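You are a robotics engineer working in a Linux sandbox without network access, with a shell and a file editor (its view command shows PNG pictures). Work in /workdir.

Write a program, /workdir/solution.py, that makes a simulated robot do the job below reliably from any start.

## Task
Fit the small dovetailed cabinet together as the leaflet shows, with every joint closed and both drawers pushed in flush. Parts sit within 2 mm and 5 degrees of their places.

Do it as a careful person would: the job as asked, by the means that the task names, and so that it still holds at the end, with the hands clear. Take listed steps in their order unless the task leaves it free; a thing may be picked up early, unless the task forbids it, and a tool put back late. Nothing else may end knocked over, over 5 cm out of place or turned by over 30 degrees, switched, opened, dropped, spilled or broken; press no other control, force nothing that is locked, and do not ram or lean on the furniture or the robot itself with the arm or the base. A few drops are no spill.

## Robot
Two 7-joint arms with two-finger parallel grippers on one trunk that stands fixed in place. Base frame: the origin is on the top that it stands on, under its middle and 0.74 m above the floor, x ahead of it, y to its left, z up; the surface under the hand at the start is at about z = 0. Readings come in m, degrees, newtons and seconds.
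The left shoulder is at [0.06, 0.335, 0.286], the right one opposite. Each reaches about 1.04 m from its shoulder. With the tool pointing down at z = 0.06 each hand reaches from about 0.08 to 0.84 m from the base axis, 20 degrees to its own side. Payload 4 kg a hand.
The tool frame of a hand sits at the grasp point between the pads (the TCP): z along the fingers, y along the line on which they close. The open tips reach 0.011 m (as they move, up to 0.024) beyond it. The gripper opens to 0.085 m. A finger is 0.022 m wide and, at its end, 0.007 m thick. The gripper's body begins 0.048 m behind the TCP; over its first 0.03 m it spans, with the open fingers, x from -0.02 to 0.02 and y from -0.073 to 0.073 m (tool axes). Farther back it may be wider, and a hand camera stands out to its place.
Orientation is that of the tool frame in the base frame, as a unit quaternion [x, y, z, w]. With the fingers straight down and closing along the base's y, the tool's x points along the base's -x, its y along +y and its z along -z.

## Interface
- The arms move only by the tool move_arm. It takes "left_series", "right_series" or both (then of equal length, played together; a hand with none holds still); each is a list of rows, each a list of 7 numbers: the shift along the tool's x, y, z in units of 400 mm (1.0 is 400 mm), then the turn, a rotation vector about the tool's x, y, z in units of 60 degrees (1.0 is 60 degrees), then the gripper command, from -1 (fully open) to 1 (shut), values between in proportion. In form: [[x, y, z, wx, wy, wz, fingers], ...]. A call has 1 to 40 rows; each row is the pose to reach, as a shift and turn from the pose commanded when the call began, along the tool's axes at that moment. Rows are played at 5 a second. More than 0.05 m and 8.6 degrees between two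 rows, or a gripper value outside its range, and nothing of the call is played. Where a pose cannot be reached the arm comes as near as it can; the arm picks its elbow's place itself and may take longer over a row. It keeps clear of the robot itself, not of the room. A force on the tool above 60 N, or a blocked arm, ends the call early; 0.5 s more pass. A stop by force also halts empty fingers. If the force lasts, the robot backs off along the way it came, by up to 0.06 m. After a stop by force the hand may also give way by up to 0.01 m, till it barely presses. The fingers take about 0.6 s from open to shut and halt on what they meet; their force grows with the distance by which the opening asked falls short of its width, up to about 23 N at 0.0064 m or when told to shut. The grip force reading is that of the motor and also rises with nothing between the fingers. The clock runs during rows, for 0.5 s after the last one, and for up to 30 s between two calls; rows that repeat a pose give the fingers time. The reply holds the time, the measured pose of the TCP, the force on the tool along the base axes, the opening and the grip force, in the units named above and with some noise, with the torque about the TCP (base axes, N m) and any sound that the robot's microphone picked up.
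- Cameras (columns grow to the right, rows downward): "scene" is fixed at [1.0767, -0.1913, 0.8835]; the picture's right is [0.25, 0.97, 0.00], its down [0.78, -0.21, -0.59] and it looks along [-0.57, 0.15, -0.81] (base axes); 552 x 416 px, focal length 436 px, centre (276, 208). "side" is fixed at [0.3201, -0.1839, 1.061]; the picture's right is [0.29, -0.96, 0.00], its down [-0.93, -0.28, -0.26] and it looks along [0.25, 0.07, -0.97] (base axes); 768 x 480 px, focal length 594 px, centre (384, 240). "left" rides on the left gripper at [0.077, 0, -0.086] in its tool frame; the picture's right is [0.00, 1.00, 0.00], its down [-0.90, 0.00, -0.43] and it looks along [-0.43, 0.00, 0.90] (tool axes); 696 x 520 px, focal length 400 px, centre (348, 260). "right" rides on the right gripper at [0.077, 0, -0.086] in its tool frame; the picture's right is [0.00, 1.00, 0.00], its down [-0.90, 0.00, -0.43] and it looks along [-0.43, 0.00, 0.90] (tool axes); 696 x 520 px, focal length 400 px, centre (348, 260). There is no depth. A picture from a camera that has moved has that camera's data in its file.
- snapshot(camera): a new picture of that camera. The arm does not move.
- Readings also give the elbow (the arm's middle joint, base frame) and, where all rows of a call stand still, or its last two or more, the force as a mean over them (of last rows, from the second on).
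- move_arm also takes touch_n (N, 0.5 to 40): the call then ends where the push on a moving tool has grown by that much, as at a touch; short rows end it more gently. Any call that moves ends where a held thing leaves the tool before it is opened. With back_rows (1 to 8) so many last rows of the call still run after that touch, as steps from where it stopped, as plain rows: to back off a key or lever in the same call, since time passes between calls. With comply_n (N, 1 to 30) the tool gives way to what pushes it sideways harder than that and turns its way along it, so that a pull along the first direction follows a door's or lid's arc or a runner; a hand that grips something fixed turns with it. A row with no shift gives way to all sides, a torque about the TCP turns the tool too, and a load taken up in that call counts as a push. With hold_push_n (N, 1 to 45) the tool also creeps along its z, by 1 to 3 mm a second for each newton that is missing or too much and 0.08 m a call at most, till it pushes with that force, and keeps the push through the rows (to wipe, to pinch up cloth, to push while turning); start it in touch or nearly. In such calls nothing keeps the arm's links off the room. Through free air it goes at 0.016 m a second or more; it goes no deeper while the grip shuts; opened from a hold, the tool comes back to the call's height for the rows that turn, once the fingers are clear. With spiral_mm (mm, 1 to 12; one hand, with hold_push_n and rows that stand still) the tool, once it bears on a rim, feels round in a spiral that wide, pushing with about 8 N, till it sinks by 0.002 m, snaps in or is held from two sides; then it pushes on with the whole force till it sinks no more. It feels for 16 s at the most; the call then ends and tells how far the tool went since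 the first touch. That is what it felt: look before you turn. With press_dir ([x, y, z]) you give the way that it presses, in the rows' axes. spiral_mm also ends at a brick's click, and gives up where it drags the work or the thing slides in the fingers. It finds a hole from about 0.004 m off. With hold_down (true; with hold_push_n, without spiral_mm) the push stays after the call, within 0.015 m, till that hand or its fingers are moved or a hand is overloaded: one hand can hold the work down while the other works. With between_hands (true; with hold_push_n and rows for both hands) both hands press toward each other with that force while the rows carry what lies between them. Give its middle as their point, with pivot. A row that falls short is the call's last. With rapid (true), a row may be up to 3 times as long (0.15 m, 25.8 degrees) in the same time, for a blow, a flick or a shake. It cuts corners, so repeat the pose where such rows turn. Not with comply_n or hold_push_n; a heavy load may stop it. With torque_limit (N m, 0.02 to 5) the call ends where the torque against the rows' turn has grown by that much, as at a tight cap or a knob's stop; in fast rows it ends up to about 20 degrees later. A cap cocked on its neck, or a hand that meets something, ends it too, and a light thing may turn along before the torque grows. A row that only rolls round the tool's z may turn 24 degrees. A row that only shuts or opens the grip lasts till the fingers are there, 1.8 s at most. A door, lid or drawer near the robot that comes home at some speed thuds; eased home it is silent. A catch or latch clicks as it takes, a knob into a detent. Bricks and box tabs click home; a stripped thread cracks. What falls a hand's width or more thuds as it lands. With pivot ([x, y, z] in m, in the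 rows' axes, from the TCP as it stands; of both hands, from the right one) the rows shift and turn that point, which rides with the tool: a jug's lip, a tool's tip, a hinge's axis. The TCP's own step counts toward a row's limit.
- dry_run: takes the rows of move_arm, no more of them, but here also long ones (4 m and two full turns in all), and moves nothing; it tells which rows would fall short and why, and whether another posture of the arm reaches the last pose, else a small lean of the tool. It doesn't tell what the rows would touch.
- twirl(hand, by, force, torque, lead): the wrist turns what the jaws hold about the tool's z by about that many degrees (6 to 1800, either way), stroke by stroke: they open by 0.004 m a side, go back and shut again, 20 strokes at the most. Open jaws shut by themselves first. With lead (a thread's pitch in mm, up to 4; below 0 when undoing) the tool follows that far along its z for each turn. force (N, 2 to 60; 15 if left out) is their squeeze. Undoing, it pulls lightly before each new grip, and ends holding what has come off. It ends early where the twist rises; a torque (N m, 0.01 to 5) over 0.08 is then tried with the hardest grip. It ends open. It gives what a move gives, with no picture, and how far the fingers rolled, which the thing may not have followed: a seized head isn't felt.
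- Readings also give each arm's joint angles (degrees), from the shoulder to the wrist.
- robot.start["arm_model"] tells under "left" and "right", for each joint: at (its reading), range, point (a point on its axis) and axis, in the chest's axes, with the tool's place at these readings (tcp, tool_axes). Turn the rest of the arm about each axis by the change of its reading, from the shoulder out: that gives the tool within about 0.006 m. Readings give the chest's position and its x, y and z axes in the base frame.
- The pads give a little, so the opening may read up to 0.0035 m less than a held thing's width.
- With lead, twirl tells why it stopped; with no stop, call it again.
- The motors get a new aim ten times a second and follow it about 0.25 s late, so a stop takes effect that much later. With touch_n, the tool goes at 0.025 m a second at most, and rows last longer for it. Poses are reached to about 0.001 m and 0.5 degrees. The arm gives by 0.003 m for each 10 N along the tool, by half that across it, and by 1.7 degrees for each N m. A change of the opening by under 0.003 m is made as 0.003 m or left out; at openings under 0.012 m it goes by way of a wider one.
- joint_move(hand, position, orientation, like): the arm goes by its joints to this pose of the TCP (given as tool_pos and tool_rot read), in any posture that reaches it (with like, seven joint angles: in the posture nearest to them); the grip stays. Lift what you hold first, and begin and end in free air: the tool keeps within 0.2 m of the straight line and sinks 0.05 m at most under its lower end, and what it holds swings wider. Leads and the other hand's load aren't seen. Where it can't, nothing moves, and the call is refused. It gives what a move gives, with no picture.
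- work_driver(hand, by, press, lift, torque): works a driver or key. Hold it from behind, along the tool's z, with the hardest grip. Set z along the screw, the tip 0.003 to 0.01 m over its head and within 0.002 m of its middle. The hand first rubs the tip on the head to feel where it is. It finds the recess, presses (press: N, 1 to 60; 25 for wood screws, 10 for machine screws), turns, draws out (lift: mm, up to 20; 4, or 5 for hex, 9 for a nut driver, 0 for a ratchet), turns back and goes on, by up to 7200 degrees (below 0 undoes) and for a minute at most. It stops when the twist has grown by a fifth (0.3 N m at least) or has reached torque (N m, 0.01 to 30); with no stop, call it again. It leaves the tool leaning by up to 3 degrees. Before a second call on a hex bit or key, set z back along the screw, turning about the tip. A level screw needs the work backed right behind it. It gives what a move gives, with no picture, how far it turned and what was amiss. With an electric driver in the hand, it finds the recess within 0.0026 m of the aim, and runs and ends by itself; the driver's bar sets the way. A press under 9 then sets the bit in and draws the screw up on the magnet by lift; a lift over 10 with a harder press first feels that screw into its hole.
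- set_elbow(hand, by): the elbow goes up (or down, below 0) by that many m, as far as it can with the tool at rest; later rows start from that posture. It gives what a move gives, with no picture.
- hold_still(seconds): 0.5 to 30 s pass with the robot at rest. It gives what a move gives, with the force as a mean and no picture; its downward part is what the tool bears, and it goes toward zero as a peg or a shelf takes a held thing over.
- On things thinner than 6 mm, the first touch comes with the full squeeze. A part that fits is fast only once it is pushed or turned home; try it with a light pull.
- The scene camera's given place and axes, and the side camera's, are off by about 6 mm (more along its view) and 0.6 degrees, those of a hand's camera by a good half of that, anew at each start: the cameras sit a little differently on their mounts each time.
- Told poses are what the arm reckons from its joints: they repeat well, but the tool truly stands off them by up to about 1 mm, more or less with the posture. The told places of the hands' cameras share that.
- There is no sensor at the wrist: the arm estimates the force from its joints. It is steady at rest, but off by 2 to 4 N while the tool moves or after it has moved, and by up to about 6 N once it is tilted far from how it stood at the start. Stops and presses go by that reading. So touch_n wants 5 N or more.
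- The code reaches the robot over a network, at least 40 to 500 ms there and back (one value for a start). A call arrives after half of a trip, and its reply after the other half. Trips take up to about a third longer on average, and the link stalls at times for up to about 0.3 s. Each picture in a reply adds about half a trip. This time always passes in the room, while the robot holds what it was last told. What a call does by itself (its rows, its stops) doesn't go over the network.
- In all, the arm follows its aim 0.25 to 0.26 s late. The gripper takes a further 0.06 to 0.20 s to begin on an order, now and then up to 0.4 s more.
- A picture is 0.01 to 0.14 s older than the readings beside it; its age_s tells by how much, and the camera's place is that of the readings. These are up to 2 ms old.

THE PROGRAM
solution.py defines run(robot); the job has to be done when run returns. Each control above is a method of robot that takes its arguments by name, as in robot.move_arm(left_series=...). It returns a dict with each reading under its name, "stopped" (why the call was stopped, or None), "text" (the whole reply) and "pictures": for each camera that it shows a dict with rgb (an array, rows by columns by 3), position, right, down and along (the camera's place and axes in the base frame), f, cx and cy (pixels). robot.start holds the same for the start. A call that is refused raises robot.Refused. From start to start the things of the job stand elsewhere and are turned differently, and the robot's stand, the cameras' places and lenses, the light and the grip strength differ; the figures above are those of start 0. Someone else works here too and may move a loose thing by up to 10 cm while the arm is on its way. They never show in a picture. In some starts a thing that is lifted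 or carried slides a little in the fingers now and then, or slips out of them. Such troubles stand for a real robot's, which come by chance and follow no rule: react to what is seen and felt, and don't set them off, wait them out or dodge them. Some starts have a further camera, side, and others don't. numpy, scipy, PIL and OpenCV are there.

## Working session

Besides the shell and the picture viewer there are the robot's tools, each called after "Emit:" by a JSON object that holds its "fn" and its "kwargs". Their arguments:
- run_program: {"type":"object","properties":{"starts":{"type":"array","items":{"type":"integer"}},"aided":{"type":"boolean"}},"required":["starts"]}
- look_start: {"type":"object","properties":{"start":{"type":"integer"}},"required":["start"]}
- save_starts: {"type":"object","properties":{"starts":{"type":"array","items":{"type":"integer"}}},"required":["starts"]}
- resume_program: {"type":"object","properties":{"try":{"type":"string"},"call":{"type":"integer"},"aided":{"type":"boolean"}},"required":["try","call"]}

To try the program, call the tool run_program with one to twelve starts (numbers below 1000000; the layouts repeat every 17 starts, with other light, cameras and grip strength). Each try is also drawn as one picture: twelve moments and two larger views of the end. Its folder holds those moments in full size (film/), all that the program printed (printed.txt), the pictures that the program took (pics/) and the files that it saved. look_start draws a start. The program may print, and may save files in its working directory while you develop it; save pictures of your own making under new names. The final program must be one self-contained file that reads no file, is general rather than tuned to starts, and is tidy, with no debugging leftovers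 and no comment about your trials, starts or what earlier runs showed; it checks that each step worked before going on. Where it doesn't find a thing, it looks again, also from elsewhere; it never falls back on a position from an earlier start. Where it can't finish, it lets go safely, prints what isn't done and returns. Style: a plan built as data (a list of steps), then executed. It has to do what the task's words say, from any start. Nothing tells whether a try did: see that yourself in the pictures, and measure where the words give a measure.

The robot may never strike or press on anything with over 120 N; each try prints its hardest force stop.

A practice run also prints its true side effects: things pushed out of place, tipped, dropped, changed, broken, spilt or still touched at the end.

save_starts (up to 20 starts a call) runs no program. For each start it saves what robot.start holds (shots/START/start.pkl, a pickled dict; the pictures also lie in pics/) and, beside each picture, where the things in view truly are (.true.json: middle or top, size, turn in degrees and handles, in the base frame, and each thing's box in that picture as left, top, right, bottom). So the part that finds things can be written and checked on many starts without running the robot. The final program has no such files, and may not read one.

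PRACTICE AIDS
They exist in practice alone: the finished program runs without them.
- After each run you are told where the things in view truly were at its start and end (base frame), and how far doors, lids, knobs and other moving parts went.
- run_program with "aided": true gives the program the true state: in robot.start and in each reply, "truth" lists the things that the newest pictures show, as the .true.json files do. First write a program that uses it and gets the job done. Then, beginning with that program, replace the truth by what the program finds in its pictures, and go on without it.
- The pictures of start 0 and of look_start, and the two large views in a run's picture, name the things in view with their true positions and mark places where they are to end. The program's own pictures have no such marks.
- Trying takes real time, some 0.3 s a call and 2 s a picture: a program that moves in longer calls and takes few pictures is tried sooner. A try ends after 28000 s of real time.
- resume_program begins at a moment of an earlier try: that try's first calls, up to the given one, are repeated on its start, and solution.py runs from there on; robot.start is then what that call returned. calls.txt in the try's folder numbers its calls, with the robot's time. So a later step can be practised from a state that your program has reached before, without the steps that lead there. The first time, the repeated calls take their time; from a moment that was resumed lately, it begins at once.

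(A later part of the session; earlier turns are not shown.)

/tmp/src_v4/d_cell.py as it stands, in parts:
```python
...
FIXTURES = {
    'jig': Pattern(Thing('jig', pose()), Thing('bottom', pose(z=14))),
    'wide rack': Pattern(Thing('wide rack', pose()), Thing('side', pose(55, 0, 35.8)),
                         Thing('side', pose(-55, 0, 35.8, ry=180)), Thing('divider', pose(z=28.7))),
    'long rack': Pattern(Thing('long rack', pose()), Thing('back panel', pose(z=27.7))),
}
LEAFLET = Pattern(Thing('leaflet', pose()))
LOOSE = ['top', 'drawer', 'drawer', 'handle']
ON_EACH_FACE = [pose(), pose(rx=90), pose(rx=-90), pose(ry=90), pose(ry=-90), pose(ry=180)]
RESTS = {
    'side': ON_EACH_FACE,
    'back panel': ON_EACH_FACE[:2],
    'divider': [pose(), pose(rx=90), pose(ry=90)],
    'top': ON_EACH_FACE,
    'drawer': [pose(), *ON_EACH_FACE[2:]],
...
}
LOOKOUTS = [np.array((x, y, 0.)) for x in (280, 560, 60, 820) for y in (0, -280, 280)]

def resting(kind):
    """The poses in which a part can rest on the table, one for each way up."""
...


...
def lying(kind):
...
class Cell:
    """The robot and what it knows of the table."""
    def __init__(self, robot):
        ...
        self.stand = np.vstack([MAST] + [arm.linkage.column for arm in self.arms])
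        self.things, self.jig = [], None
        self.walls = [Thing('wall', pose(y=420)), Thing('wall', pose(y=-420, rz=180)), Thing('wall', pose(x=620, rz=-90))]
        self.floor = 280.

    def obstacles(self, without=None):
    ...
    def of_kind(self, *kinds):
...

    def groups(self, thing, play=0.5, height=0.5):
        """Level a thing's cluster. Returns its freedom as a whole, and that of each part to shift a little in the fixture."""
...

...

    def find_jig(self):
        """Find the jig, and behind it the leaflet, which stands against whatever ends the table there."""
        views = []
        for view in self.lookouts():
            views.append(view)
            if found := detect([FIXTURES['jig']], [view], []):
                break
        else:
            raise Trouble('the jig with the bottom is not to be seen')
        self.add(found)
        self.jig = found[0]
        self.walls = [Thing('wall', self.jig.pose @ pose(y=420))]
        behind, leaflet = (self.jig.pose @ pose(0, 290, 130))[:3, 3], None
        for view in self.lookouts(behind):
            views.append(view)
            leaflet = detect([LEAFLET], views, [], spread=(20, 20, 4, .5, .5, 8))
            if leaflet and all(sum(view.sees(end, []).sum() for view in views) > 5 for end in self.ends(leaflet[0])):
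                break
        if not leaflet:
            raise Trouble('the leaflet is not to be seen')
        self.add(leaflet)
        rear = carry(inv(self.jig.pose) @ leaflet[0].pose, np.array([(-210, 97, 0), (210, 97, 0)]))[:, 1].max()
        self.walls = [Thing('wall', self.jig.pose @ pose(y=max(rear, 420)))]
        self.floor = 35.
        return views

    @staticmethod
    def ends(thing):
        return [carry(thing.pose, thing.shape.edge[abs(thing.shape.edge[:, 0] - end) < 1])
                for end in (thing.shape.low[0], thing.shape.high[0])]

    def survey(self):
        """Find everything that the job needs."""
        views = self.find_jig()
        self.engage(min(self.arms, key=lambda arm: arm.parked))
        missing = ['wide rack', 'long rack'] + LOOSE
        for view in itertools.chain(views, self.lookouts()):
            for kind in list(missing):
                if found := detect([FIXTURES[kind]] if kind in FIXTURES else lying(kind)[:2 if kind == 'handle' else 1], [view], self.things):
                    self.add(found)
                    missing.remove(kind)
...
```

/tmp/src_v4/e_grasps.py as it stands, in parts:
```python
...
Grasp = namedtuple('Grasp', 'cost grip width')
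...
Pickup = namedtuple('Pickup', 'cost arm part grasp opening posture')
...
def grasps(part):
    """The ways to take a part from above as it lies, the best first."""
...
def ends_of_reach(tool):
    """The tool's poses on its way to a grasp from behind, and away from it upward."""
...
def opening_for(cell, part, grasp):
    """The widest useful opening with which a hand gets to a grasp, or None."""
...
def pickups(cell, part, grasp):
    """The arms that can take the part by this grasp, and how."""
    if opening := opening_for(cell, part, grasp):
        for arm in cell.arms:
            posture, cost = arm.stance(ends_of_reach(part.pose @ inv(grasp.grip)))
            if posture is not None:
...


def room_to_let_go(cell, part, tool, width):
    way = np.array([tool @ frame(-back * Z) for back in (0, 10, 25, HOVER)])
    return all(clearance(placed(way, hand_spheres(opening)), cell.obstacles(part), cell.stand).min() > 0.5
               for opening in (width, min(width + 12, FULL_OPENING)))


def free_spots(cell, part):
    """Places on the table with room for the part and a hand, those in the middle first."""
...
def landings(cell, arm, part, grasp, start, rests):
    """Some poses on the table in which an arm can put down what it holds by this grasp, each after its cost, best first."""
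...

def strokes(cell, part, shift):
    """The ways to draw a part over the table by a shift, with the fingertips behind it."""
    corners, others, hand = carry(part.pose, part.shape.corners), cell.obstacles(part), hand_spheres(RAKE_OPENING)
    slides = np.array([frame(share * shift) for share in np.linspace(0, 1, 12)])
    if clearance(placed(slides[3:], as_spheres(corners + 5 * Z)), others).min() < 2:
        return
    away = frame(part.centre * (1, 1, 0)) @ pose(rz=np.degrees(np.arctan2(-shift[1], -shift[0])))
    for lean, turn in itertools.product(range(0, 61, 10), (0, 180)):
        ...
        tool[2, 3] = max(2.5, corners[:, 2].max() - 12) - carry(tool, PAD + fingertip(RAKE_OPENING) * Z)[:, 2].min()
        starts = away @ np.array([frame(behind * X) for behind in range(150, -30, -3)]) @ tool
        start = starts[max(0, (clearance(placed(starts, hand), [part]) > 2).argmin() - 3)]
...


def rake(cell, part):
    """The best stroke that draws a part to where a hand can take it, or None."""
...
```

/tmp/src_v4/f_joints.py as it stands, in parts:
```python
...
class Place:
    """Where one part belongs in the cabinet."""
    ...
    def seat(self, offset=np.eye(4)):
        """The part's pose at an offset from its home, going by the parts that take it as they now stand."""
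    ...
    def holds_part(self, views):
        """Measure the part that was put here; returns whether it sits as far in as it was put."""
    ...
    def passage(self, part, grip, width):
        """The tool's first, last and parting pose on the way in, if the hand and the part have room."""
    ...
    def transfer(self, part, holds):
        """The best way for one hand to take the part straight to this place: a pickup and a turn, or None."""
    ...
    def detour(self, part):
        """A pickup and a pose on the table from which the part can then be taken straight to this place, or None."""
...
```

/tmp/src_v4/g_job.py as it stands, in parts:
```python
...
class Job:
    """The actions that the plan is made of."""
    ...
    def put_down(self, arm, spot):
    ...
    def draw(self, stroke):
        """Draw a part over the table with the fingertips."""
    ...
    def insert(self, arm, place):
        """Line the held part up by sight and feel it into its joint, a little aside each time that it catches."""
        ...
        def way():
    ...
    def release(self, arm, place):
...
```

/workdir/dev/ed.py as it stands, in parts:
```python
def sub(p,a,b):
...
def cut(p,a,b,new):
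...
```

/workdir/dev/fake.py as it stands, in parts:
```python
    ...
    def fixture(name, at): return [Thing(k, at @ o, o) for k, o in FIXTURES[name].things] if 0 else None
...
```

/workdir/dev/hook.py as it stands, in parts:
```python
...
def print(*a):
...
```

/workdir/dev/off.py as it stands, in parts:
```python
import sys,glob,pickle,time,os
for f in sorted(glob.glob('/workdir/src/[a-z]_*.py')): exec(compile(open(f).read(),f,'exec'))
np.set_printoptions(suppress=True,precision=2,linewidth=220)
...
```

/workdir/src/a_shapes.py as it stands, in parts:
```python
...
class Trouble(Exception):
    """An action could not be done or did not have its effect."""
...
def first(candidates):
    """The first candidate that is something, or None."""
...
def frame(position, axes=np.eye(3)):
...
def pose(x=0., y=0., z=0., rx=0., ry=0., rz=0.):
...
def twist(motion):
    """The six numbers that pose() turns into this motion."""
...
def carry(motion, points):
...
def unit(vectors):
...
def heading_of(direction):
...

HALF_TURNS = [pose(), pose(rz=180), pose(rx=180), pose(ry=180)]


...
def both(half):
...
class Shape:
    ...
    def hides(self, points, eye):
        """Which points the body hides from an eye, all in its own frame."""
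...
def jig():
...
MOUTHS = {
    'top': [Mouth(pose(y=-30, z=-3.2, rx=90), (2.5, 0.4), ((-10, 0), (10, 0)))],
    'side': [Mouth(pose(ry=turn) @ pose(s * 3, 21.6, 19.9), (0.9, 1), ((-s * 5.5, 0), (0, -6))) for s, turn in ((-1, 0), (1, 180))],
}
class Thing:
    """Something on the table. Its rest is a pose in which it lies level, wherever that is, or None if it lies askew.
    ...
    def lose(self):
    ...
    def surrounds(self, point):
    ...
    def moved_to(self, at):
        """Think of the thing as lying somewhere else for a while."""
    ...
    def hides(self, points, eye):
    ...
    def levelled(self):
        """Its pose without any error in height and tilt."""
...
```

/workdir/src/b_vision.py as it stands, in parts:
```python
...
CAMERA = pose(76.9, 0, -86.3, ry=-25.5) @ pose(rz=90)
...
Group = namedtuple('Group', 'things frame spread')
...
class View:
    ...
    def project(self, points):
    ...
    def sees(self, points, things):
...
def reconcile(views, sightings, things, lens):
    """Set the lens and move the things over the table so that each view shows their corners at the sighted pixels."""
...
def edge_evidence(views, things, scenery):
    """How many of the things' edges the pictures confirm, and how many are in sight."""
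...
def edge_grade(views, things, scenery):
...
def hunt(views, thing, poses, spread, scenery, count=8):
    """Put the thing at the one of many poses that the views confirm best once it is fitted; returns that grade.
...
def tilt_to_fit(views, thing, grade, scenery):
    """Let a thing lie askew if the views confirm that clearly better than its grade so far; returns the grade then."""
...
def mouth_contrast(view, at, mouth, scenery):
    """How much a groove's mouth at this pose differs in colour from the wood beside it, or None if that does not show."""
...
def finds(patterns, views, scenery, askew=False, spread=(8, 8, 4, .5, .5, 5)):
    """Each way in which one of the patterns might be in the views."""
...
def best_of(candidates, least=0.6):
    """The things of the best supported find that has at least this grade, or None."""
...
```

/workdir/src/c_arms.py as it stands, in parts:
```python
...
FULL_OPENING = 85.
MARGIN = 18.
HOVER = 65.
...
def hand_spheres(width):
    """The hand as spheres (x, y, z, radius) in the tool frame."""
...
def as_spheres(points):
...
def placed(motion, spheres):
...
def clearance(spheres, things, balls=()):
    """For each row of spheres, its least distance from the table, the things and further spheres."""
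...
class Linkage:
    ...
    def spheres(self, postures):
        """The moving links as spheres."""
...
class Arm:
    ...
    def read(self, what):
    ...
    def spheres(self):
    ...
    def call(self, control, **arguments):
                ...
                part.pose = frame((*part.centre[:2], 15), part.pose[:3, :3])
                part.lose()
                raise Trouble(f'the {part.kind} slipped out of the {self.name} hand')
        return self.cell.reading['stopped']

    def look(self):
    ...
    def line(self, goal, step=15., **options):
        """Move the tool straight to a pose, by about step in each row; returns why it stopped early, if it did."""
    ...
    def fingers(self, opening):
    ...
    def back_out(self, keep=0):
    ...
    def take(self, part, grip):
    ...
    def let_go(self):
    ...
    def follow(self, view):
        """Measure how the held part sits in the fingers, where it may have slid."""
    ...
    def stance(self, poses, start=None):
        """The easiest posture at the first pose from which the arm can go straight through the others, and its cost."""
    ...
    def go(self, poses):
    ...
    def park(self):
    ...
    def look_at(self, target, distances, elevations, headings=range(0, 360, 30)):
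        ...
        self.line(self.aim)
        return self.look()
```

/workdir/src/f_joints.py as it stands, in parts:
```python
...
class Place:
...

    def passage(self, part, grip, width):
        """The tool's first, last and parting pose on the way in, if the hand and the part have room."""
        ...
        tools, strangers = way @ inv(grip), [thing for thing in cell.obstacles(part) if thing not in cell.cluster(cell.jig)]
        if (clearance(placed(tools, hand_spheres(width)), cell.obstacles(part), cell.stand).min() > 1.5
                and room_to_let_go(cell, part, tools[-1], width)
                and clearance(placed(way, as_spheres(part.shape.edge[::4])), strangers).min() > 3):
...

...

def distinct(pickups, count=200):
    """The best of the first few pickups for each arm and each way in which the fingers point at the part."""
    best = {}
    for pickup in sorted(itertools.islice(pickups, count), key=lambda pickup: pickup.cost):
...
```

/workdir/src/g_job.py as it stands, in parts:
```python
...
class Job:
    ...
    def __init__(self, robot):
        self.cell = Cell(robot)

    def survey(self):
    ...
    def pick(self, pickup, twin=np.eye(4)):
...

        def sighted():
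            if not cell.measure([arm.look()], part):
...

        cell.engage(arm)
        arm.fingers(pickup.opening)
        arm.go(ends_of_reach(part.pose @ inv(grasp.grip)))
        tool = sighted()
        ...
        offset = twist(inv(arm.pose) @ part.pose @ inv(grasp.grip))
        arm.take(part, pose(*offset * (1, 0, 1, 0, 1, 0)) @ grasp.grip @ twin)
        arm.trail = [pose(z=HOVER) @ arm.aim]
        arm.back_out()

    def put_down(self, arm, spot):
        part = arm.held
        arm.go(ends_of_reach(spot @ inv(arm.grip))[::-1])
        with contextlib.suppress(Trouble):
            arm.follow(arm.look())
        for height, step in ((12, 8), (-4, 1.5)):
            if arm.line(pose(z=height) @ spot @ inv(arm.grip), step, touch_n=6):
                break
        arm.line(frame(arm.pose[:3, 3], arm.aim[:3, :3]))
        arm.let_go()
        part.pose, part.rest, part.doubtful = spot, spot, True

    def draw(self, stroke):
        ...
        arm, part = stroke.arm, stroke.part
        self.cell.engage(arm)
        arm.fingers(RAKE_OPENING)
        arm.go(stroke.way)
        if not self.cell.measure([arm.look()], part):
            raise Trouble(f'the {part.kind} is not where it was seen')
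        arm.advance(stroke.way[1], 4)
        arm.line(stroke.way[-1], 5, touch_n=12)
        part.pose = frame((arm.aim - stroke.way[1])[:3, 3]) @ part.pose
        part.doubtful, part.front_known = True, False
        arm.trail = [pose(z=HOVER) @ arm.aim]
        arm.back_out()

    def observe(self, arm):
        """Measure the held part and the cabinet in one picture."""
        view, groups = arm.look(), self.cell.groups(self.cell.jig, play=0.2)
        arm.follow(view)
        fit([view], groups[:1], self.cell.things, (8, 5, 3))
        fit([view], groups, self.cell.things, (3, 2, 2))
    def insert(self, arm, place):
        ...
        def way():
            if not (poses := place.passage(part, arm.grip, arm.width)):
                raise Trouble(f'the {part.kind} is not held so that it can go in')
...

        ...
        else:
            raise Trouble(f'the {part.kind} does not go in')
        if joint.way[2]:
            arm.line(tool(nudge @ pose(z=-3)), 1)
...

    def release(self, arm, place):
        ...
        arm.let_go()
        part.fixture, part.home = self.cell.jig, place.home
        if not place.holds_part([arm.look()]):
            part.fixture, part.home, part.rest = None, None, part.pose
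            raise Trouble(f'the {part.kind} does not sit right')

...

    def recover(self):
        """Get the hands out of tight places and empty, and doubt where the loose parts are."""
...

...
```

```bash
cd /workdir; cat > /tmp/e2.py <<'EOF'
exec(open('/workdir/dev/ed.py').read())
C='c_arms.py'; D='d_cell.py'; E='e_grasps.py'; F='f_joints.py'; G='g_job.py'
sub(C,'''                part.lose()
''','''                part.lose()
                self.dead_ends.clear()
''')
open('/workdir/src/'+C,'a').write('''    def look_around(self, target, ranges, elevations):
        """Pictures of a point, one for each choice of distances, from sides as far apart as the arm can manage."""
        used = []
        for distances in ranges:
            for apart in (100, 70, 40, 0):
                headings = [heading for heading in range(0, 360, 15)
                            if all(abs((heading - other + 180) % 360 - 180) >= apart for other in used)]
                with contextlib.suppress(Trouble):
                    view = self.look_at(target, distances, elevations, headings)
                    used.append(heading_of(view.pose[:3, 2]))
                    yield view
                    break


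''')
s=open('/workdir/src/'+C).read().replace("        return self.look()\n\n\n    def look_around","        return self.look()\n\n    def look_around"); open('/workdir/src/'+C,'w').write(s)
sub(D,"LOOSE = ['top', 'drawer', 'drawer', 'handle']","WANTED = ['wide rack', 'long rack', 'top', 'drawer', 'drawer', 'handle']")
sub(D,"LOOKOUTS = [","CLOSE, STEEP = (240, 300, 380), (68, 56, 78, 44)\nLOOKOUTS = [")
sub(D,"self.things, self.jig = [], None","self.things, self.jig, self.overviews = [], None, []")
cut(D,'    def groups(self',None,'''    def in_sight(self, target, tool):
        """Whether the camera of a hand at this pose sees a point past other things and the robot's stand."""
        eye = (tool @ CAMERA)[:3, 3]
        return (clearance(as_spheres(np.linspace(target, eye, 20)[1:]), [], self.stand) > 8
                and not any(thing.hides(target[None], eye)[0] for thing in self.things if not thing.surrounds(target)))

    def groups(self, thing, play=0.5, height=0.5):
        """Level a thing's cluster. Returns its freedom as a whole, and that of each part to shift a little in the fixture."""
        root, *parts = members = self.cluster(thing)
        motion = root.levelled() @ inv(root.pose)
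        for member in members:
            member.pose = motion @ member.pose
        spread = (2, 2, 2, 2, 2, 2) if root.rest is None else (4, 4, height, height / 4, height / 4, 1.5 if parts else 5)
        return ([Group(members, frame(root.centre), spread)]
                + [Group([part], frame(part.centre), (play, play, .01, .01, .01, play)) for part in parts])

    def measure(self, views, thing, least=0.5):
        """Fit a thing's cluster to the views, first as a whole; returns whether the views confirm the thing."""
        before = {member: member.pose for member in self.cluster(thing)}
        groups = self.groups(thing)
        fit(views, groups[:1], self.things, (10, 6, 4))
        fit(views, groups, self.things, (3, 2, 2))
        grade = edge_grade(views, [thing], self.things)
        if grade < 0.75 and not thing.fixture:
            grade = tilt_to_fit(views, thing, grade, self.things)
        print('     measure', thing.kind, twist(thing.pose), 'grade %.2f' % grade)
        if grade < least:
            for member in before:
                member.pose = before[member]
        thing.doubtful = grade < least
        return not thing.doubtful

    def engage(self, arm):
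        """Make this the working arm: the other one is parked, and the camera's mount is known."""
        for other in self.arms:
            if other is not arm and not other.held:
                other.park()
        if self.of_kind('leaflet') and not arm.lens.calibrated:
            self.calibrate(arm)

    def calibrate(self, arm):
        """Find how the camera really sits by looking at the jig from different sides."""
        cluster, lens, views, sightings = self.cluster(self.jig), arm.lens, [], []
        shifts = frame(np.mgrid[-24:25:2, -24:25:2, -10:11:5].reshape(3, -1).T)
        arm.fingers(FULL_OPENING)
        for view in arm.look_around(self.jig.centre + 20 * Z, ((330, 400), (190, 240, 300), (190, 240, 300)), (64, 54, 74, 42)):
            with self.jig.moved_to(self.jig.pose):
                hunt([view], self.jig, shifts @ self.jig.pose, (5, 5, 5, 1, 1, 1), [], count=4)
                sightings.append(view.project(carry(self.jig.pose, self.jig.shape.corners))[0])
            views.append(view)
            reconcile(views, sightings, cluster, lens)
        fit(views, self.groups(self.jig, height=0.02)[:1], self.things, (8, 5, 3), lens)
        fit(views, self.groups(self.jig, play=0.3, height=0.02), self.things, (4, 3, 2, 2), lens)
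        if len(views) < 2 or edge_grade(views, cluster, self.things) < 0.5:
            raise Trouble(f'the {arm.name} camera does not agree with itself about the jig')
        lens.calibrated = True

    def observer(self, target, *choices):
        """Make the arm ready that can best aim its camera at a point, and return it; None if neither can."""
        costs = {arm: arm.viewpoint(target, *choices)[1] + 50 * arm.parked for arm in self.arms}
        if costs[arm := min(costs, key=costs.get)] < np.inf:
            self.engage(arm)
            arm.fingers(FULL_OPENING)
            return arm

    def close_looks(self, target):
        """Up to two close pictures of a point, from different sides."""
        if arm := self.observer(target, CLOSE, STEEP, range(0, 360, 30)):
            yield from arm.look_around(target, (CLOSE, CLOSE), STEEP)

    def lookouts(self, near=None):
        """Pictures from high up of one place after the other, each by an arm that can get there."""
        for target in LOOKOUTS if near is None else [near, *sorted(LOOKOUTS, key=lambda place: norm(place - near))]:
            if clearance(as_spheres([target + 100 * Z]), self.walls) > 0:
                for arm in sorted(self.arms, key=lambda arm: arm.parked):
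                    with contextlib.suppress(Trouble):
                        self.engage(arm)
                        yield arm.look_at(target, (560, 660, 460), (78, 62, 46))
                        break

    def add(self, things):
        for part in things[1:]:
            part.fixture, part.oriented = things[0], True
        self.things += things

    def find_jig(self):
        for view in self.lookouts():
            self.overviews.append(view)
            if found := best_of(finds([FIXTURES['jig']], [view], [])):
                self.add(found)
                self.jig, found[1].home = found[0], pose()
                self.walls = [Thing('wall', self.jig.pose @ pose(y=420))]
                return
        raise Trouble('the jig with the bottom is not to be seen')

    def find_leaflet(self):
        """Find the leaflet behind the jig; it stands against whatever ends the table there."""
        views, found = self.overviews, None
        for view in self.lookouts((self.jig.pose @ pose(0, 290, 130))[:3, 3]):
            views.append(view)
            if found := best_of(finds([LEAFLET], views, [], spread=(20, 20, 4, .5, .5, 8))):
                edge = found[0].shape.edge
                if all(sum(view.sees(carry(found[0].pose, edge[end * edge[:, 0] > 209]), []).sum() for view in views) > 5
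                       for end in both(1)):
                    break
        if not found:
            raise Trouble('the leaflet is not to be seen')
        self.add(found)
        rear = carry(inv(self.jig.pose) @ found[0].pose, found[0].shape.corners)[:, 1].max()
        self.walls, self.floor = [Thing('wall', self.jig.pose @ pose(y=max(rear + 40, 420)))], 35.

    def find_parts(self):
        """Find the racks and the loose parts, taking these to lie the right way up till several pictures fail."""
        self.engage(min(self.arms, key=lambda arm: arm.parked))
        for count, view in enumerate(itertools.chain(self.overviews, self.lookouts())):
            for kind in (Counter(WANTED) - Counter(thing.kind for thing in self.things)).elements():
                patterns = [FIXTURES[kind]] if kind in FIXTURES else lying(kind)[:None if count > 4 or kind == 'handle' else 1]
                if found := best_of(finds(patterns, [view], self.things)):
                    self.add(found)
            if not (missing := Counter(WANTED) - Counter(thing.kind for thing in self.things)):
                return
        raise Trouble(f'not to be seen: {", ".join(missing)}')

    def locate(self, part):
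        """Make sure where a part is: where it was last seen, near there, or anywhere on the table."""
        def leads():
            yield part.centre
            for view in self.lookouts(part.centre * (1, 1, 0)):
                if found := best_of(finds(lying(part.kind), [view], self.obstacles(part)), least=0.4):
                    yield found[0].centre

        for lead in leads():
            views = []
            for view in self.close_looks(lead):
                views.append(view)
                if not part.lost and self.measure(views, part, least=0.6):
                    return
            if views and self.retrieve(part, views):
                return
        raise Trouble(f'the {part.kind} is not to be seen')

    def retrieve(self, part, views):
        """Look for a lost part where it was taken from, flat on the table and askew; returns whether it is in the views."""
        guess, others, patterns = part.pose, self.obstacles(part), lying(part.kind)
        if part.lost and part.origin:
            part.pose, part.rest, part.fixture = part.origin
            part.oriented = self.measure(views, part, least=0.72)
        if part.doubtful:
            part.lose()
            part.pose = guess
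            candidates = list(finds(patterns, views, others))
            if not best_of(candidates, least=0.8):
                candidates += [find._replace(support=0.9 * find.support) for find in finds(patterns, views, others, askew=True)]
            if not (found := best_of(candidates, least=0.5)):
                return False
            part.pose, part.rest = found[0].pose, found[0].rest
            print('REFOUND', part.kind, twist(part.pose), part.rest is None)
        part.doubtful = part.lost = False
        self.check_neighbours(views)
        return True

    def check_neighbours(self, views):
        """Give up the places of the parts that should show in the views and do not."""
        for part in self.of_kind(*RESTS):
            confirmed, shown = edge_evidence(views, [part], self.things)
            if shown > 8 and confirmed < 0.4 * shown and not self.measure(views, part, least=0.4):
                fitted = part.home is not None
                part.lose()
                part.origin = None
                if fitted:
                    raise Trouble(f'the {part.kind} has come loose')

    def orient(self, part):
        """Of the half turns in which a grooved part looks alike, take the one whose groove comes out where it should."""
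        contrasts, mouths = {}, list(itertools.product(enumerate(HALF_TURNS), MOUTHS[part.kind]))
        for (index, turn), mouth in mouths:
            at = part.pose @ turn @ mouth.frame
            if index in contrasts or at[2, 2] < -0.35 or max(contrasts.values(), default=0) > 0.2:
                continue
            rise = np.degrees(np.arcsin(at[2, 2].clip(-1, 1)))
            headings = range(0, 360, 30) if rise > 70 else heading_of(-at[:3, 2]) + np.array([0, 20, -20])
            choices = at[:3, 3], (190, 240, 300), np.minimum(rise + np.array([38, 48, 28]), 80), headings
            if arm := self.observer(*choices):
                if not self.measure([view := arm.look_at(*choices)], part):
                    raise Trouble(f'the {part.kind} is not where it was seen')
                for (other, turn), mouth in mouths:
                    if (contrast := mouth_contrast(view, part.pose @ turn @ mouth.frame, mouth, self.things)) is not None:
                        contrasts[other] = contrast
        print('ORIENT', part.kind, contrasts)
        if contrasts:
            turn = HALF_TURNS[max(range(len(HALF_TURNS)), key=lambda index: contrasts.get(index, 0.1))]
            part.pose, part.rest, part.oriented = part.pose @ turn, None if part.rest is None else part.rest @ turn, True

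    def take_stock(self, kind):
        """Settle all doubts about where parts are, and about the way round of the loose ones of this kind."""
        while part := first(part for part in sorted(self.of_kind(*RESTS), key=lambda part: not part.lost) if part.doubtful):
            self.locate(part)
        for part in self.of_kind(kind):
            if not part.oriented:
                self.orient(part)


''')
sub(E,'''    if opening := opening_for(cell, part, grasp):
        for arm in cell.arms:
            posture, cost = arm.stance(ends_of_reach(part.pose @ inv(grasp.grip)))''','''    way = ends_of_reach(part.pose @ inv(grasp.grip))
    if (opening := opening_for(cell, part, grasp)) and all(cell.in_sight(part.centre, tool) for tool in way[:2]):
        for arm in cell.arms:
            posture, cost = arm.stance(way)''')
sub(E,'''def room_to_let_go(cell, part, tool, width):''','''def room_to_let_go(cell, part, tool, width, margin=0.5):''')
sub(E,"cell.stand).min() > 0.5\n","cell.stand).min() > margin\n")
sub(E,"np.degrees(np.arctan2(-shift[1], -shift[0]))","heading_of(-shift)")
sub(E,"np.array([frame(share * shift) for share in np.linspace(0, 1, 12)])","frame(np.linspace(0 * shift, shift, 12))")
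sub(E,"np.array([frame(behind * X) for behind in range(150, -30, -3)])","frame(np.outer(range(150, -30, -3), X))")
sub(E,'def strokes(','''def sweep(grasp, backs):
    """Where a hand's spheres come in the part's frame while it opens and goes back from a grasp, high over the table."""
    tools = pose(z=999) @ inv(grasp.grip) @ frame(np.outer(backs, -Z))
    return np.vstack([placed(tools[0], hand_spheres(grasp.width)), *placed(tools, hand_spheres(min(grasp.width + 14, FULL_OPENING)))])


def meeting(cell, giver, part, grasp, hold):
    """The best pose in the air at which one arm offers a part by a grasp, and how the other takes it by a hold; or None."""
    taker, best, least = first(arm for arm in cell.arms if arm is not giver), None, np.inf
    across = unit(grasp.grip[2, :3] - hold.grip[2, :3]) * -np.sign(giver.linkage.shoulder[1])
    aside = unit(np.cross(across, np.eye(3)[abs(across).argmin()]))
    level = frame((0, 0, 0), np.array([aside, across, np.cross(aside, across)]))
    for spot, heading, roll in itertools.product(free_spots(cell, part)[:9:3], (0, 25, -25), range(0, 360, 30)):
        at = pose(*spot[:2], 190, rz=heading) @ pose(ry=roll) @ level
        ways = [ends_of_reach(at @ inv(each.grip)) for each in (grasp, hold)]
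        hands = np.vstack([placed(tool, hand_spheres(FULL_OPENING)) for way in ways for tool in way])
        if max(way[1][2, 2] for way in ways) < 0.2 and clearance(hands, cell.obstacles(part), cell.stand) > 1.5 * MARGIN:
            (offer, cost), (posture, more) = giver.stance(ways[0][1::-1]), taker.stance(ways[1])
            if cost + more < least and clearance(giver.linkage.spheres(offer), [], taker.linkage.spheres(posture)) > 30:
                best, least = (at, Pickup(cost + more, taker, part, hold, min(hold.width + 14, FULL_OPENING), posture)), cost + more
    return best


def strokes(''')
sub(F,"HALF_TURNS = [pose(), pose(rz=180), pose(rx=180), pose(ry=180)]\n","")
sub(F,"def passage(self, part, grip, width):","def passage(self, part, grip, width, margin=1.5):")
sub(F,'''cell.stand).min() > 1.5
                and room_to_let_go(cell, part, tools[-1], width)''','''cell.stand).min() > margin
                and room_to_let_go(cell, part, tools[-1], width, margin - 1)''')
sub(F,'''

def distinct(''','''
    def takeovers(self, part, offers):
        """For each of some (arm, grasp) that lets the other arm take the part over and bring it here: how, and with which turn."""
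        with part.moved_to(self.seat()):
            holds = [grasp for grasp, twin in self.holds(part) if twin is HALF_TURNS[0] and self.passage(part, grasp.grip, grasp.width)]
        holds = [(hold._replace(grip=hold.grip @ twin), twin) for hold in holds[:60] for twin in self.joint.twins]
        takers = np.array([sweep(hold, (0, 15, 35)) for hold, _ in holds])
        for giver, grasp in offers if holds else ():
            apart = np.flatnonzero(clearance(takers, [], sweep(grasp, (0, 15, 35))) > 5)
            for hold, twin in (holds[index] for index in apart[:6]):
                if found := meeting(self.cell, giver, part, grasp, hold):
                    at, pickup = found
                    if pickup.arm.stance(self.passage(part, hold.grip @ twin, hold.width))[0] is not None:
                        yield giver, grasp, at, pickup, twin
                        break

    def relay(self, part):
        """A pickup after which the other hand can take the part over and bring it here, or None."""
        offers = ((pickup.arm, grasp) for grasp in grasps(part) for pickup in pickups(self.cell, part, grasp))
        for giver, grasp, *_ in self.takeovers(part, offers):
            return first(pickup for pickup in pickups(self.cell, part, grasp) if pickup.arm is giver)


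def distinct(''')
cut(G,'    def survey(self)','        def sighted','''    def find_jig(self):
        self.cell.find_jig()

    def find_leaflet(self):
        self.cell.find_leaflet()

    def find_parts(self):
        self.cell.find_parts()

    def fit(self, kind, home):
        place = Place(self.cell, kind, home)
        if not place.part:
            arm = self.fetch(place)
            self.insert(arm, place)
            self.release(arm, place)

    def fetch(self, place):
        """Get a part for this place into a hand, held so that it can go in; returns that arm."""
        for _ in range(5):
            self.cell.take_stock(place.kind)
            ready = [part for part in place.spares if part.oriented]
            if transfers := [transfer for part in ready if (transfer := place.transfer(part, place.holds(part)))]:
                pickup, twin = min(transfers, key=lambda transfer: transfer[0].cost)
                self.pick(pickup, twin)
                return pickup.arm
            if detour := first(map(place.detour, place.spares)):
                self.pick(detour[0])
                self.put_down(detour[0].arm, detour[1])
            elif pickup := first(map(place.relay, ready)):
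                return self.hand_over(pickup, place)
            elif stroke := first(rake(self.cell, part) for part in place.spares):
                self.draw(stroke)
            else:
                break
        raise Trouble(f'no hand can take the {place.kind} to its place')

    def pick(self, pickup, twin=np.eye(4)):
        """Take a part from where it lies and lift it."""
        arm, part = pickup.arm, pickup.part
        self.cell.engage(arm)
        self.seize(pickup, twin)
        arm.trail = [pose(z=HOVER) @ arm.aim]
        arm.back_out()

    def hand_over(self, pickup, place):
        """Take a part with one hand and pass it to the other, held so that it can go in; returns that other arm."""
        giver, part = pickup.arm, pickup.part
        self.cell.engage(first(arm for arm in self.cell.arms if arm is not giver))
        self.pick(pickup)
        giver.follow(giver.look())
        if not (takeover := first(place.takeovers(part, [(giver, pickup.grasp._replace(grip=giver.grip))]))):
            raise Trouble(f'the {part.kind} is not held so that it can be passed on')
        *_, at, onward, twin = takeover
        giver.go(ends_of_reach(at @ inv(giver.grip))[1::-1])
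        giver.follow(giver.look())
        self.seize(onward, twin)
        giver.let_go()
        giver.park()
        onward.arm.trail.clear()
        return onward.arm

    def seize(self, pickup, twin):
        """Line the open hand up with a part by sight, and close on it."""
        cell, arm, part, grasp = self.cell, pickup.arm, pickup.part, pickup.grasp

''')
sub(G,'''        cell.engage(arm)
        arm.fingers(pickup.opening)
        arm.go(ends''','''        arm.fingers(pickup.opening)
        arm.go(ends''')
sub(G,'''        arm.take(part, pose(*offset * (1, 0, 1, 0, 1, 0)) @ grasp.grip @ twin)
        arm.trail = [pose(z=HOVER) @ arm.aim]
        arm.back_out()
''','''        part.origin = part.pose, part.rest, part.fixture
        arm.take(part, pose(*offset * (1, 0, 1, 0, 1, 0)) @ grasp.grip @ twin)
''')
sub(G,'''        part = arm.held
        arm.go(ends_of_reach(spot @ inv(arm.grip))[::-1])
        with contextlib.suppress(Trouble):
            arm.follow(arm.look())
        for height, step in ((12, 8), (-4, 1.5)):
            if arm.line(pose(z=height) @ spot @ inv(arm.grip), step, touch_n=6):
                break
        arm.line(frame(arm.pose[:3, 3], arm.aim[:3, :3]))
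        arm.let_go()
        part.pose, part.rest, part.doubtful = spot, spot, True
''','''        self.cell.engage(arm)
        arm.go(ends_of_reach(spot @ inv(arm.grip))[::-1])
        with contextlib.suppress(Trouble):
            arm.follow(arm.look())
        self.lower(arm, spot)

    @staticmethod
    def lower(arm, spot):
        """Lower the held part toward a pose on the table till it touches, and let go."""
        part = arm.held
        for height, step in ((12, 8), (-4, 1.5)):
            if arm.line(pose(z=height) @ spot @ inv(arm.grip), step, touch_n=6):
                break
        arm.line(frame(arm.pose[:3, 3], arm.aim[:3, :3]))
        part.pose, part.rest, part.doubtful = spot, spot, True
        arm.let_go()
''')
sub(G,"        part.doubtful, part.front_known = True, False\n","        part.doubtful = True\n")
sub(G,"place.passage(part, arm.grip, arm.width))","place.passage(part, arm.grip, arm.width, margin=-0.5))")
sub(G,'''        else:
            raise Trouble(f'the {part.kind} does not go in')''','''        else:
            part.oriented = part.kind not in MOUTHS
            raise Trouble(f'the {part.kind} does not go in')''')
sub(G,'''        part.fixture, part.home = self.cell.jig, place.home
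        if not place.holds_part([arm.look()]):
            part.fixture, part.home, part.rest = None, None, part.pose
''','''        part.fixture, part.home, part.origin = self.cell.jig, place.home, None
        if not place.holds_part([arm.look()]):
            part.lose()
''')
cut(G,'    def recover(self)',None,'''    def inspect(self):
        """Look at the finished cabinet from the front, and see that every part still sits in its place."""
        cell, target = self.cell, (self.cell.jig.pose @ pose(0, -20, 45))[:3, 3]
        choices = target, CLOSE, (40, 50, 60), heading_of(cell.jig.pose[:3, 1]) + np.array([0, 20, -20, 40, -40])
        if arm := cell.observer(*choices):
            view = arm.look_at(*choices)
            cell.measure([view], cell.jig)
            cell.check_neighbours([view])
            print('INSPECT', [(t.kind, np.round(edge_evidence([view], [t], cell.things), 1)) for t in cell.cluster(cell.jig)])

    def recover(self):
        """Get the hands out of tight places and empty, and doubt where the loose parts are."""
        cell = self.cell
        for part in cell.of_kind(*RESTS):
            part.doubtful |= not part.fixture
        for arm in cell.arms:
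            with contextlib.suppress(Trouble):
                arm.back_out()
        for arm in cell.arms:
            if part := arm.held:
                if landing := first(landings(cell, arm, part, Grasp(0, arm.grip, arm.width), arm.posture, resting(part.kind))):
                    self.put_down(arm, landing[1])
                else:
                    self.set_down(arm)

    def set_down(self, arm):
        """Put the held part straight down, whichever way up it is."""
        part = arm.held
        self.lower(arm, pose(z=-carry(part.pose, part.shape.corners)[:, 2].min()) @ part.pose)
        part.lose()

    def withdraw(self):
        for arm in self.cell.arms:
            if arm.held:
                self.set_down(arm)
            arm.park()

    def attempt(self, action, *arguments):
        """Do an action, after setting things right if the last one went wrong; returns whether it worked."""
        try:
            if self.trouble:
                self.recover()
            self.trouble = None
            action(self, *arguments)
        except (Trouble, ValueError, LookupError) as trouble:
            self.trouble = trouble
            print(f'Trouble: {trouble}.')
            return False
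        for arm in self.cell.arms:
            arm.dead_ends.clear()
        return True

    def is_undone(self, step):
        return step.action is Job.fit and not Place(self.cell, *step.arguments).part


Step = namedtuple('Step', 'name action arguments', defaults=[()])

ATTEMPTS = 8
RIGHT_DRAWER, LEFT_DRAWER = pose(32, -12, 24.5), pose(-32, -12, 24.5)
PLAN = [
    Step('find the jig', Job.find_jig),
    Step('find the leaflet', Job.find_leaflet),
    Step('find the parts', Job.find_parts),
    Step('fit the right side', Job.fit, ('side', pose(65.2, 0, 24.9))),
    Step('fit the left side', Job.fit, ('side', pose(-65.2, 0, 24.9, ry=180))),
    Step('fit the back panel', Job.fit, ('back panel', pose(0, 21.8, 24.85))),
    Step('fit the divider', Job.fit, ('divider', pose(0, -5.7, 24.45))),
    Step('fit the top', Job.fit, ('top', pose(0, 0, 49.8))),
    Step('fit the handle', Job.fit, ('handle', pose(0, 0, 62.3))),
    Step('set the right drawer in', Job.fit, ('drawer', RIGHT_DRAWER)),
    Step('push the right drawer flush', Job.push, (RIGHT_DRAWER,)),
    Step('set the left drawer in', Job.fit, ('drawer', LEFT_DRAWER)),
    Step('push the left drawer flush', Job.push, (LEFT_DRAWER,)),
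    Step('look the cabinet over', Job.inspect),
    Step('take the hands away', Job.withdraw),
]


def run(robot):
    job, setbacks, index = Job(robot), Counter(), 0
    while index < len(PLAN) and setbacks[index] < ATTEMPTS:
        if job.attempt(PLAN[index].action, *PLAN[index].arguments):
            index += 1
        else:
            setbacks[index] += 1
            index = next((earlier for earlier in range(index) if job.is_undone(PLAN[earlier])), index)
    if index < len(PLAN):
        if not job.attempt(Job.withdraw):
            job.trouble = None
            job.attempt(Job.withdraw)
        print(f'Not done: {"; ".join(step.name for step in PLAN[index:])}.')
    else:
        print('The cabinet is together.')
''')
sub(G,"        self.cell = Cell(robot)\n","        self.cell, self.trouble = Cell(robot), None\n")
EOF
python3 /tmp/e2.py; grep -n "detect\|front_known\|look_at" src/*.py; python3 -c "import scipy,sys;print(scipy.__version__,sys.version)"; grep -n "leaflet\b" src/a_shapes.py
```

```text
src/c_arms.py:363:    def look_at(self, target, distances, elevations, headings=range(0, 360, 30)):
src/c_arms.py:376:                    view = self.look_at(target, distances, elevations, headings)
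src/d_cell.py:136:                        yield arm.look_at(target, (560, 660, 460), (78, 62, 46))
src/d_cell.py:242:                if not self.measure([view := arm.look_at(*choices)], part):
src/g_job.py:233:            view = arm.look_at(*choices)
1.16.1 3.13.15 (main, Aug  5 2026, 12:25:43) [GCC 15.3.0]
255:def leaflet():
263:    'leaflet': Shape(leaflet(), step=6., boxes=[[(-210, -97 + 0.58 * z, 0), (210, 97, z + 15)] for z in range(0, 265, 15)]),
```

```bash
cd /workdir; ls -la . src dev; wc -l src/*.py dev/*.py; cat build.sh
```

```text
.:
total 140
drwxr-xr-x  9 agent agent  4096 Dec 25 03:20 .
drwxr-xr-x 22 root  root   4096 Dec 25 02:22 ..
drwxr-xr-x  2 agent agent  4096 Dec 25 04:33 __pycache__
-rwxr-xr-x  1 agent agent   172 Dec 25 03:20 build.sh
drwxr-xr-x  2 agent agent  4096 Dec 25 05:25 dev
-rw-r--r--  1 agent agent   739 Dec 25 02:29 mont.py
drwxr-xr-x  2 agent agent  4096 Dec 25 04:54 pics
drwxr-xr-x 37 agent agent  4096 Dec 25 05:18 runs
drwxr-xr-x 30 agent agent  4096 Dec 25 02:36 shots
-rw-r--r--  1 agent agent 90410 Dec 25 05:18 solution.py
drwxr-xr-x  2 agent agent  4096 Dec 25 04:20 src
drwxr-xr-x  3 agent agent  4096 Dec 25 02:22 start0
-rw-r--r--  1 agent agent   682 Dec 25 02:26 tab.py

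dev:
total 148
drwxr-xr-x 2 agent agent  4096 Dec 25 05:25 .
drwxr-xr-x 9 agent agent  4096 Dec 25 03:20 ..
-rw-r--r-- 1 agent agent  2257 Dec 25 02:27 base.py
-rw-r--r-- 1 agent agent   761 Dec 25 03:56 c1.py
-rw-r--r-- 1 agent agent   264 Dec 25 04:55 c2.py
-rw-r--r-- 1 agent agent 12367 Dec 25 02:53 dims.py
-rw-r--r-- 1 agent agent   452 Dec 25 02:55 e1.py
-rw-r--r-- 1 agent agent 14045 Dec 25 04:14 e_job_old.txt
-rw-r--r-- 1 agent agent   311 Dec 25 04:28 ed.py
-rw-r--r-- 1 agent agent  1139 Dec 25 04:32 f1.py
-rw-r--r-- 1 agent agent  1649 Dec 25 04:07 f2.py
-rw-r--r-- 1 agent agent  1566 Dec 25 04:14 f3.py
-rw-r--r-- 1 agent agent  4248 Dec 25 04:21 fake.py
-rw-r--r-- 1 agent agent  1215 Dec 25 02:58 geo0.py
-rw-r--r-- 1 agent agent  1182 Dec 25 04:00 h1.py
-rw-r--r-- 1 agent agent   641 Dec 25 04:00 h2.py
-rw-r--r-- 1 agent agent   388 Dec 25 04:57 h3.py
-rw-r--r-- 1 agent agent  5419 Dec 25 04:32 hook.py
-rw-r--r-- 1 agent agent  3034 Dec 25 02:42 kin0.py
-rw-r--r-- 1 agent agent  2623 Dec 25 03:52 off.py
-rw-r--r-- 1 agent agent  1884 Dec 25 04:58 r1.py
-rw-r--r-- 1 agent agent  1686 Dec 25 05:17 r2.py
-rw-r--r-- 1 agent agent  1198 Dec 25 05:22 r3.py
-rw-r--r-- 1 agent agent  1130 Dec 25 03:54 t1.py
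-rw-r--r-- 1 agent agent   536 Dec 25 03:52 v1.py
-rw-r--r-- 1 agent agent   802 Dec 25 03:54 v2.py
-rw-r--r-- 1 agent agent   956 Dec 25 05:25 v3.py
-rw-r--r-- 1 agent agent  2848 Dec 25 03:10 x1.py
-rw-r--r-- 1 agent agent  1684 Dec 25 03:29 x2.py

src:
total 124
drwxr-xr-x 2 agent agent  4096 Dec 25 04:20 .
drwxr-xr-x 9 agent agent  4096 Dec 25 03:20 ..
-rw-r--r-- 1 agent agent 14639 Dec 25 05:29 a_shapes.py
-rw-r--r-- 1 agent agent 23405 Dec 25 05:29 b_vision.py
-rw-r--r-- 1 agent agent 20169 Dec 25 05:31 c_arms.py
-rw-r--r-- 1 agent agent 13604 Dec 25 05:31 d_cell.py
-rw-r--r-- 1 agent agent  9626 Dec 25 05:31 e_grasps.py
-rw-r--r-- 1 agent agent  9076 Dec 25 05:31 f_joints.py
-rw-r--r-- 1 agent agent 13510 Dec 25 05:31 g_job.py
   337 src/a_shapes.py
   411 src/b_vision.py
   381 src/c_arms.py
   260 src/d_cell.py
   160 src/e_grasps.py
   157 src/f_joints.py
   321 src/g_job.py
    40 dev/base.py
     8 dev/c1.py
     5 dev/c2.py
   192 dev/dims.py
     8 dev/e1.py
     4 dev/ed.py
    20 dev/f1.py
    30 dev/f2.py
    21 dev/f3.py
    64 dev/fake.py
    25 dev/geo0.py
    13 dev/h1.py
    10 dev/h2.py
     9 dev/h3.py
    83 dev/hook.py
    43 dev/kin0.py
    36 dev/off.py
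    26 dev/r1.py
    22 dev/r2.py
    16 dev/r3.py
    17 dev/t1.py
     7 dev/v1.py
    12 dev/v2.py
    12 dev/v3.py
    45 dev/x1.py
    33 dev/x2.py
  2828 total
#!/bin/bash
cd /workdir
if [ "$1" = final ]; then cat src/[a-z]_*.py > solution.py; else cat src/[a-z]_*.py dev/hook.py > solution.py; fi
python3 -m py_compile solution.py
```

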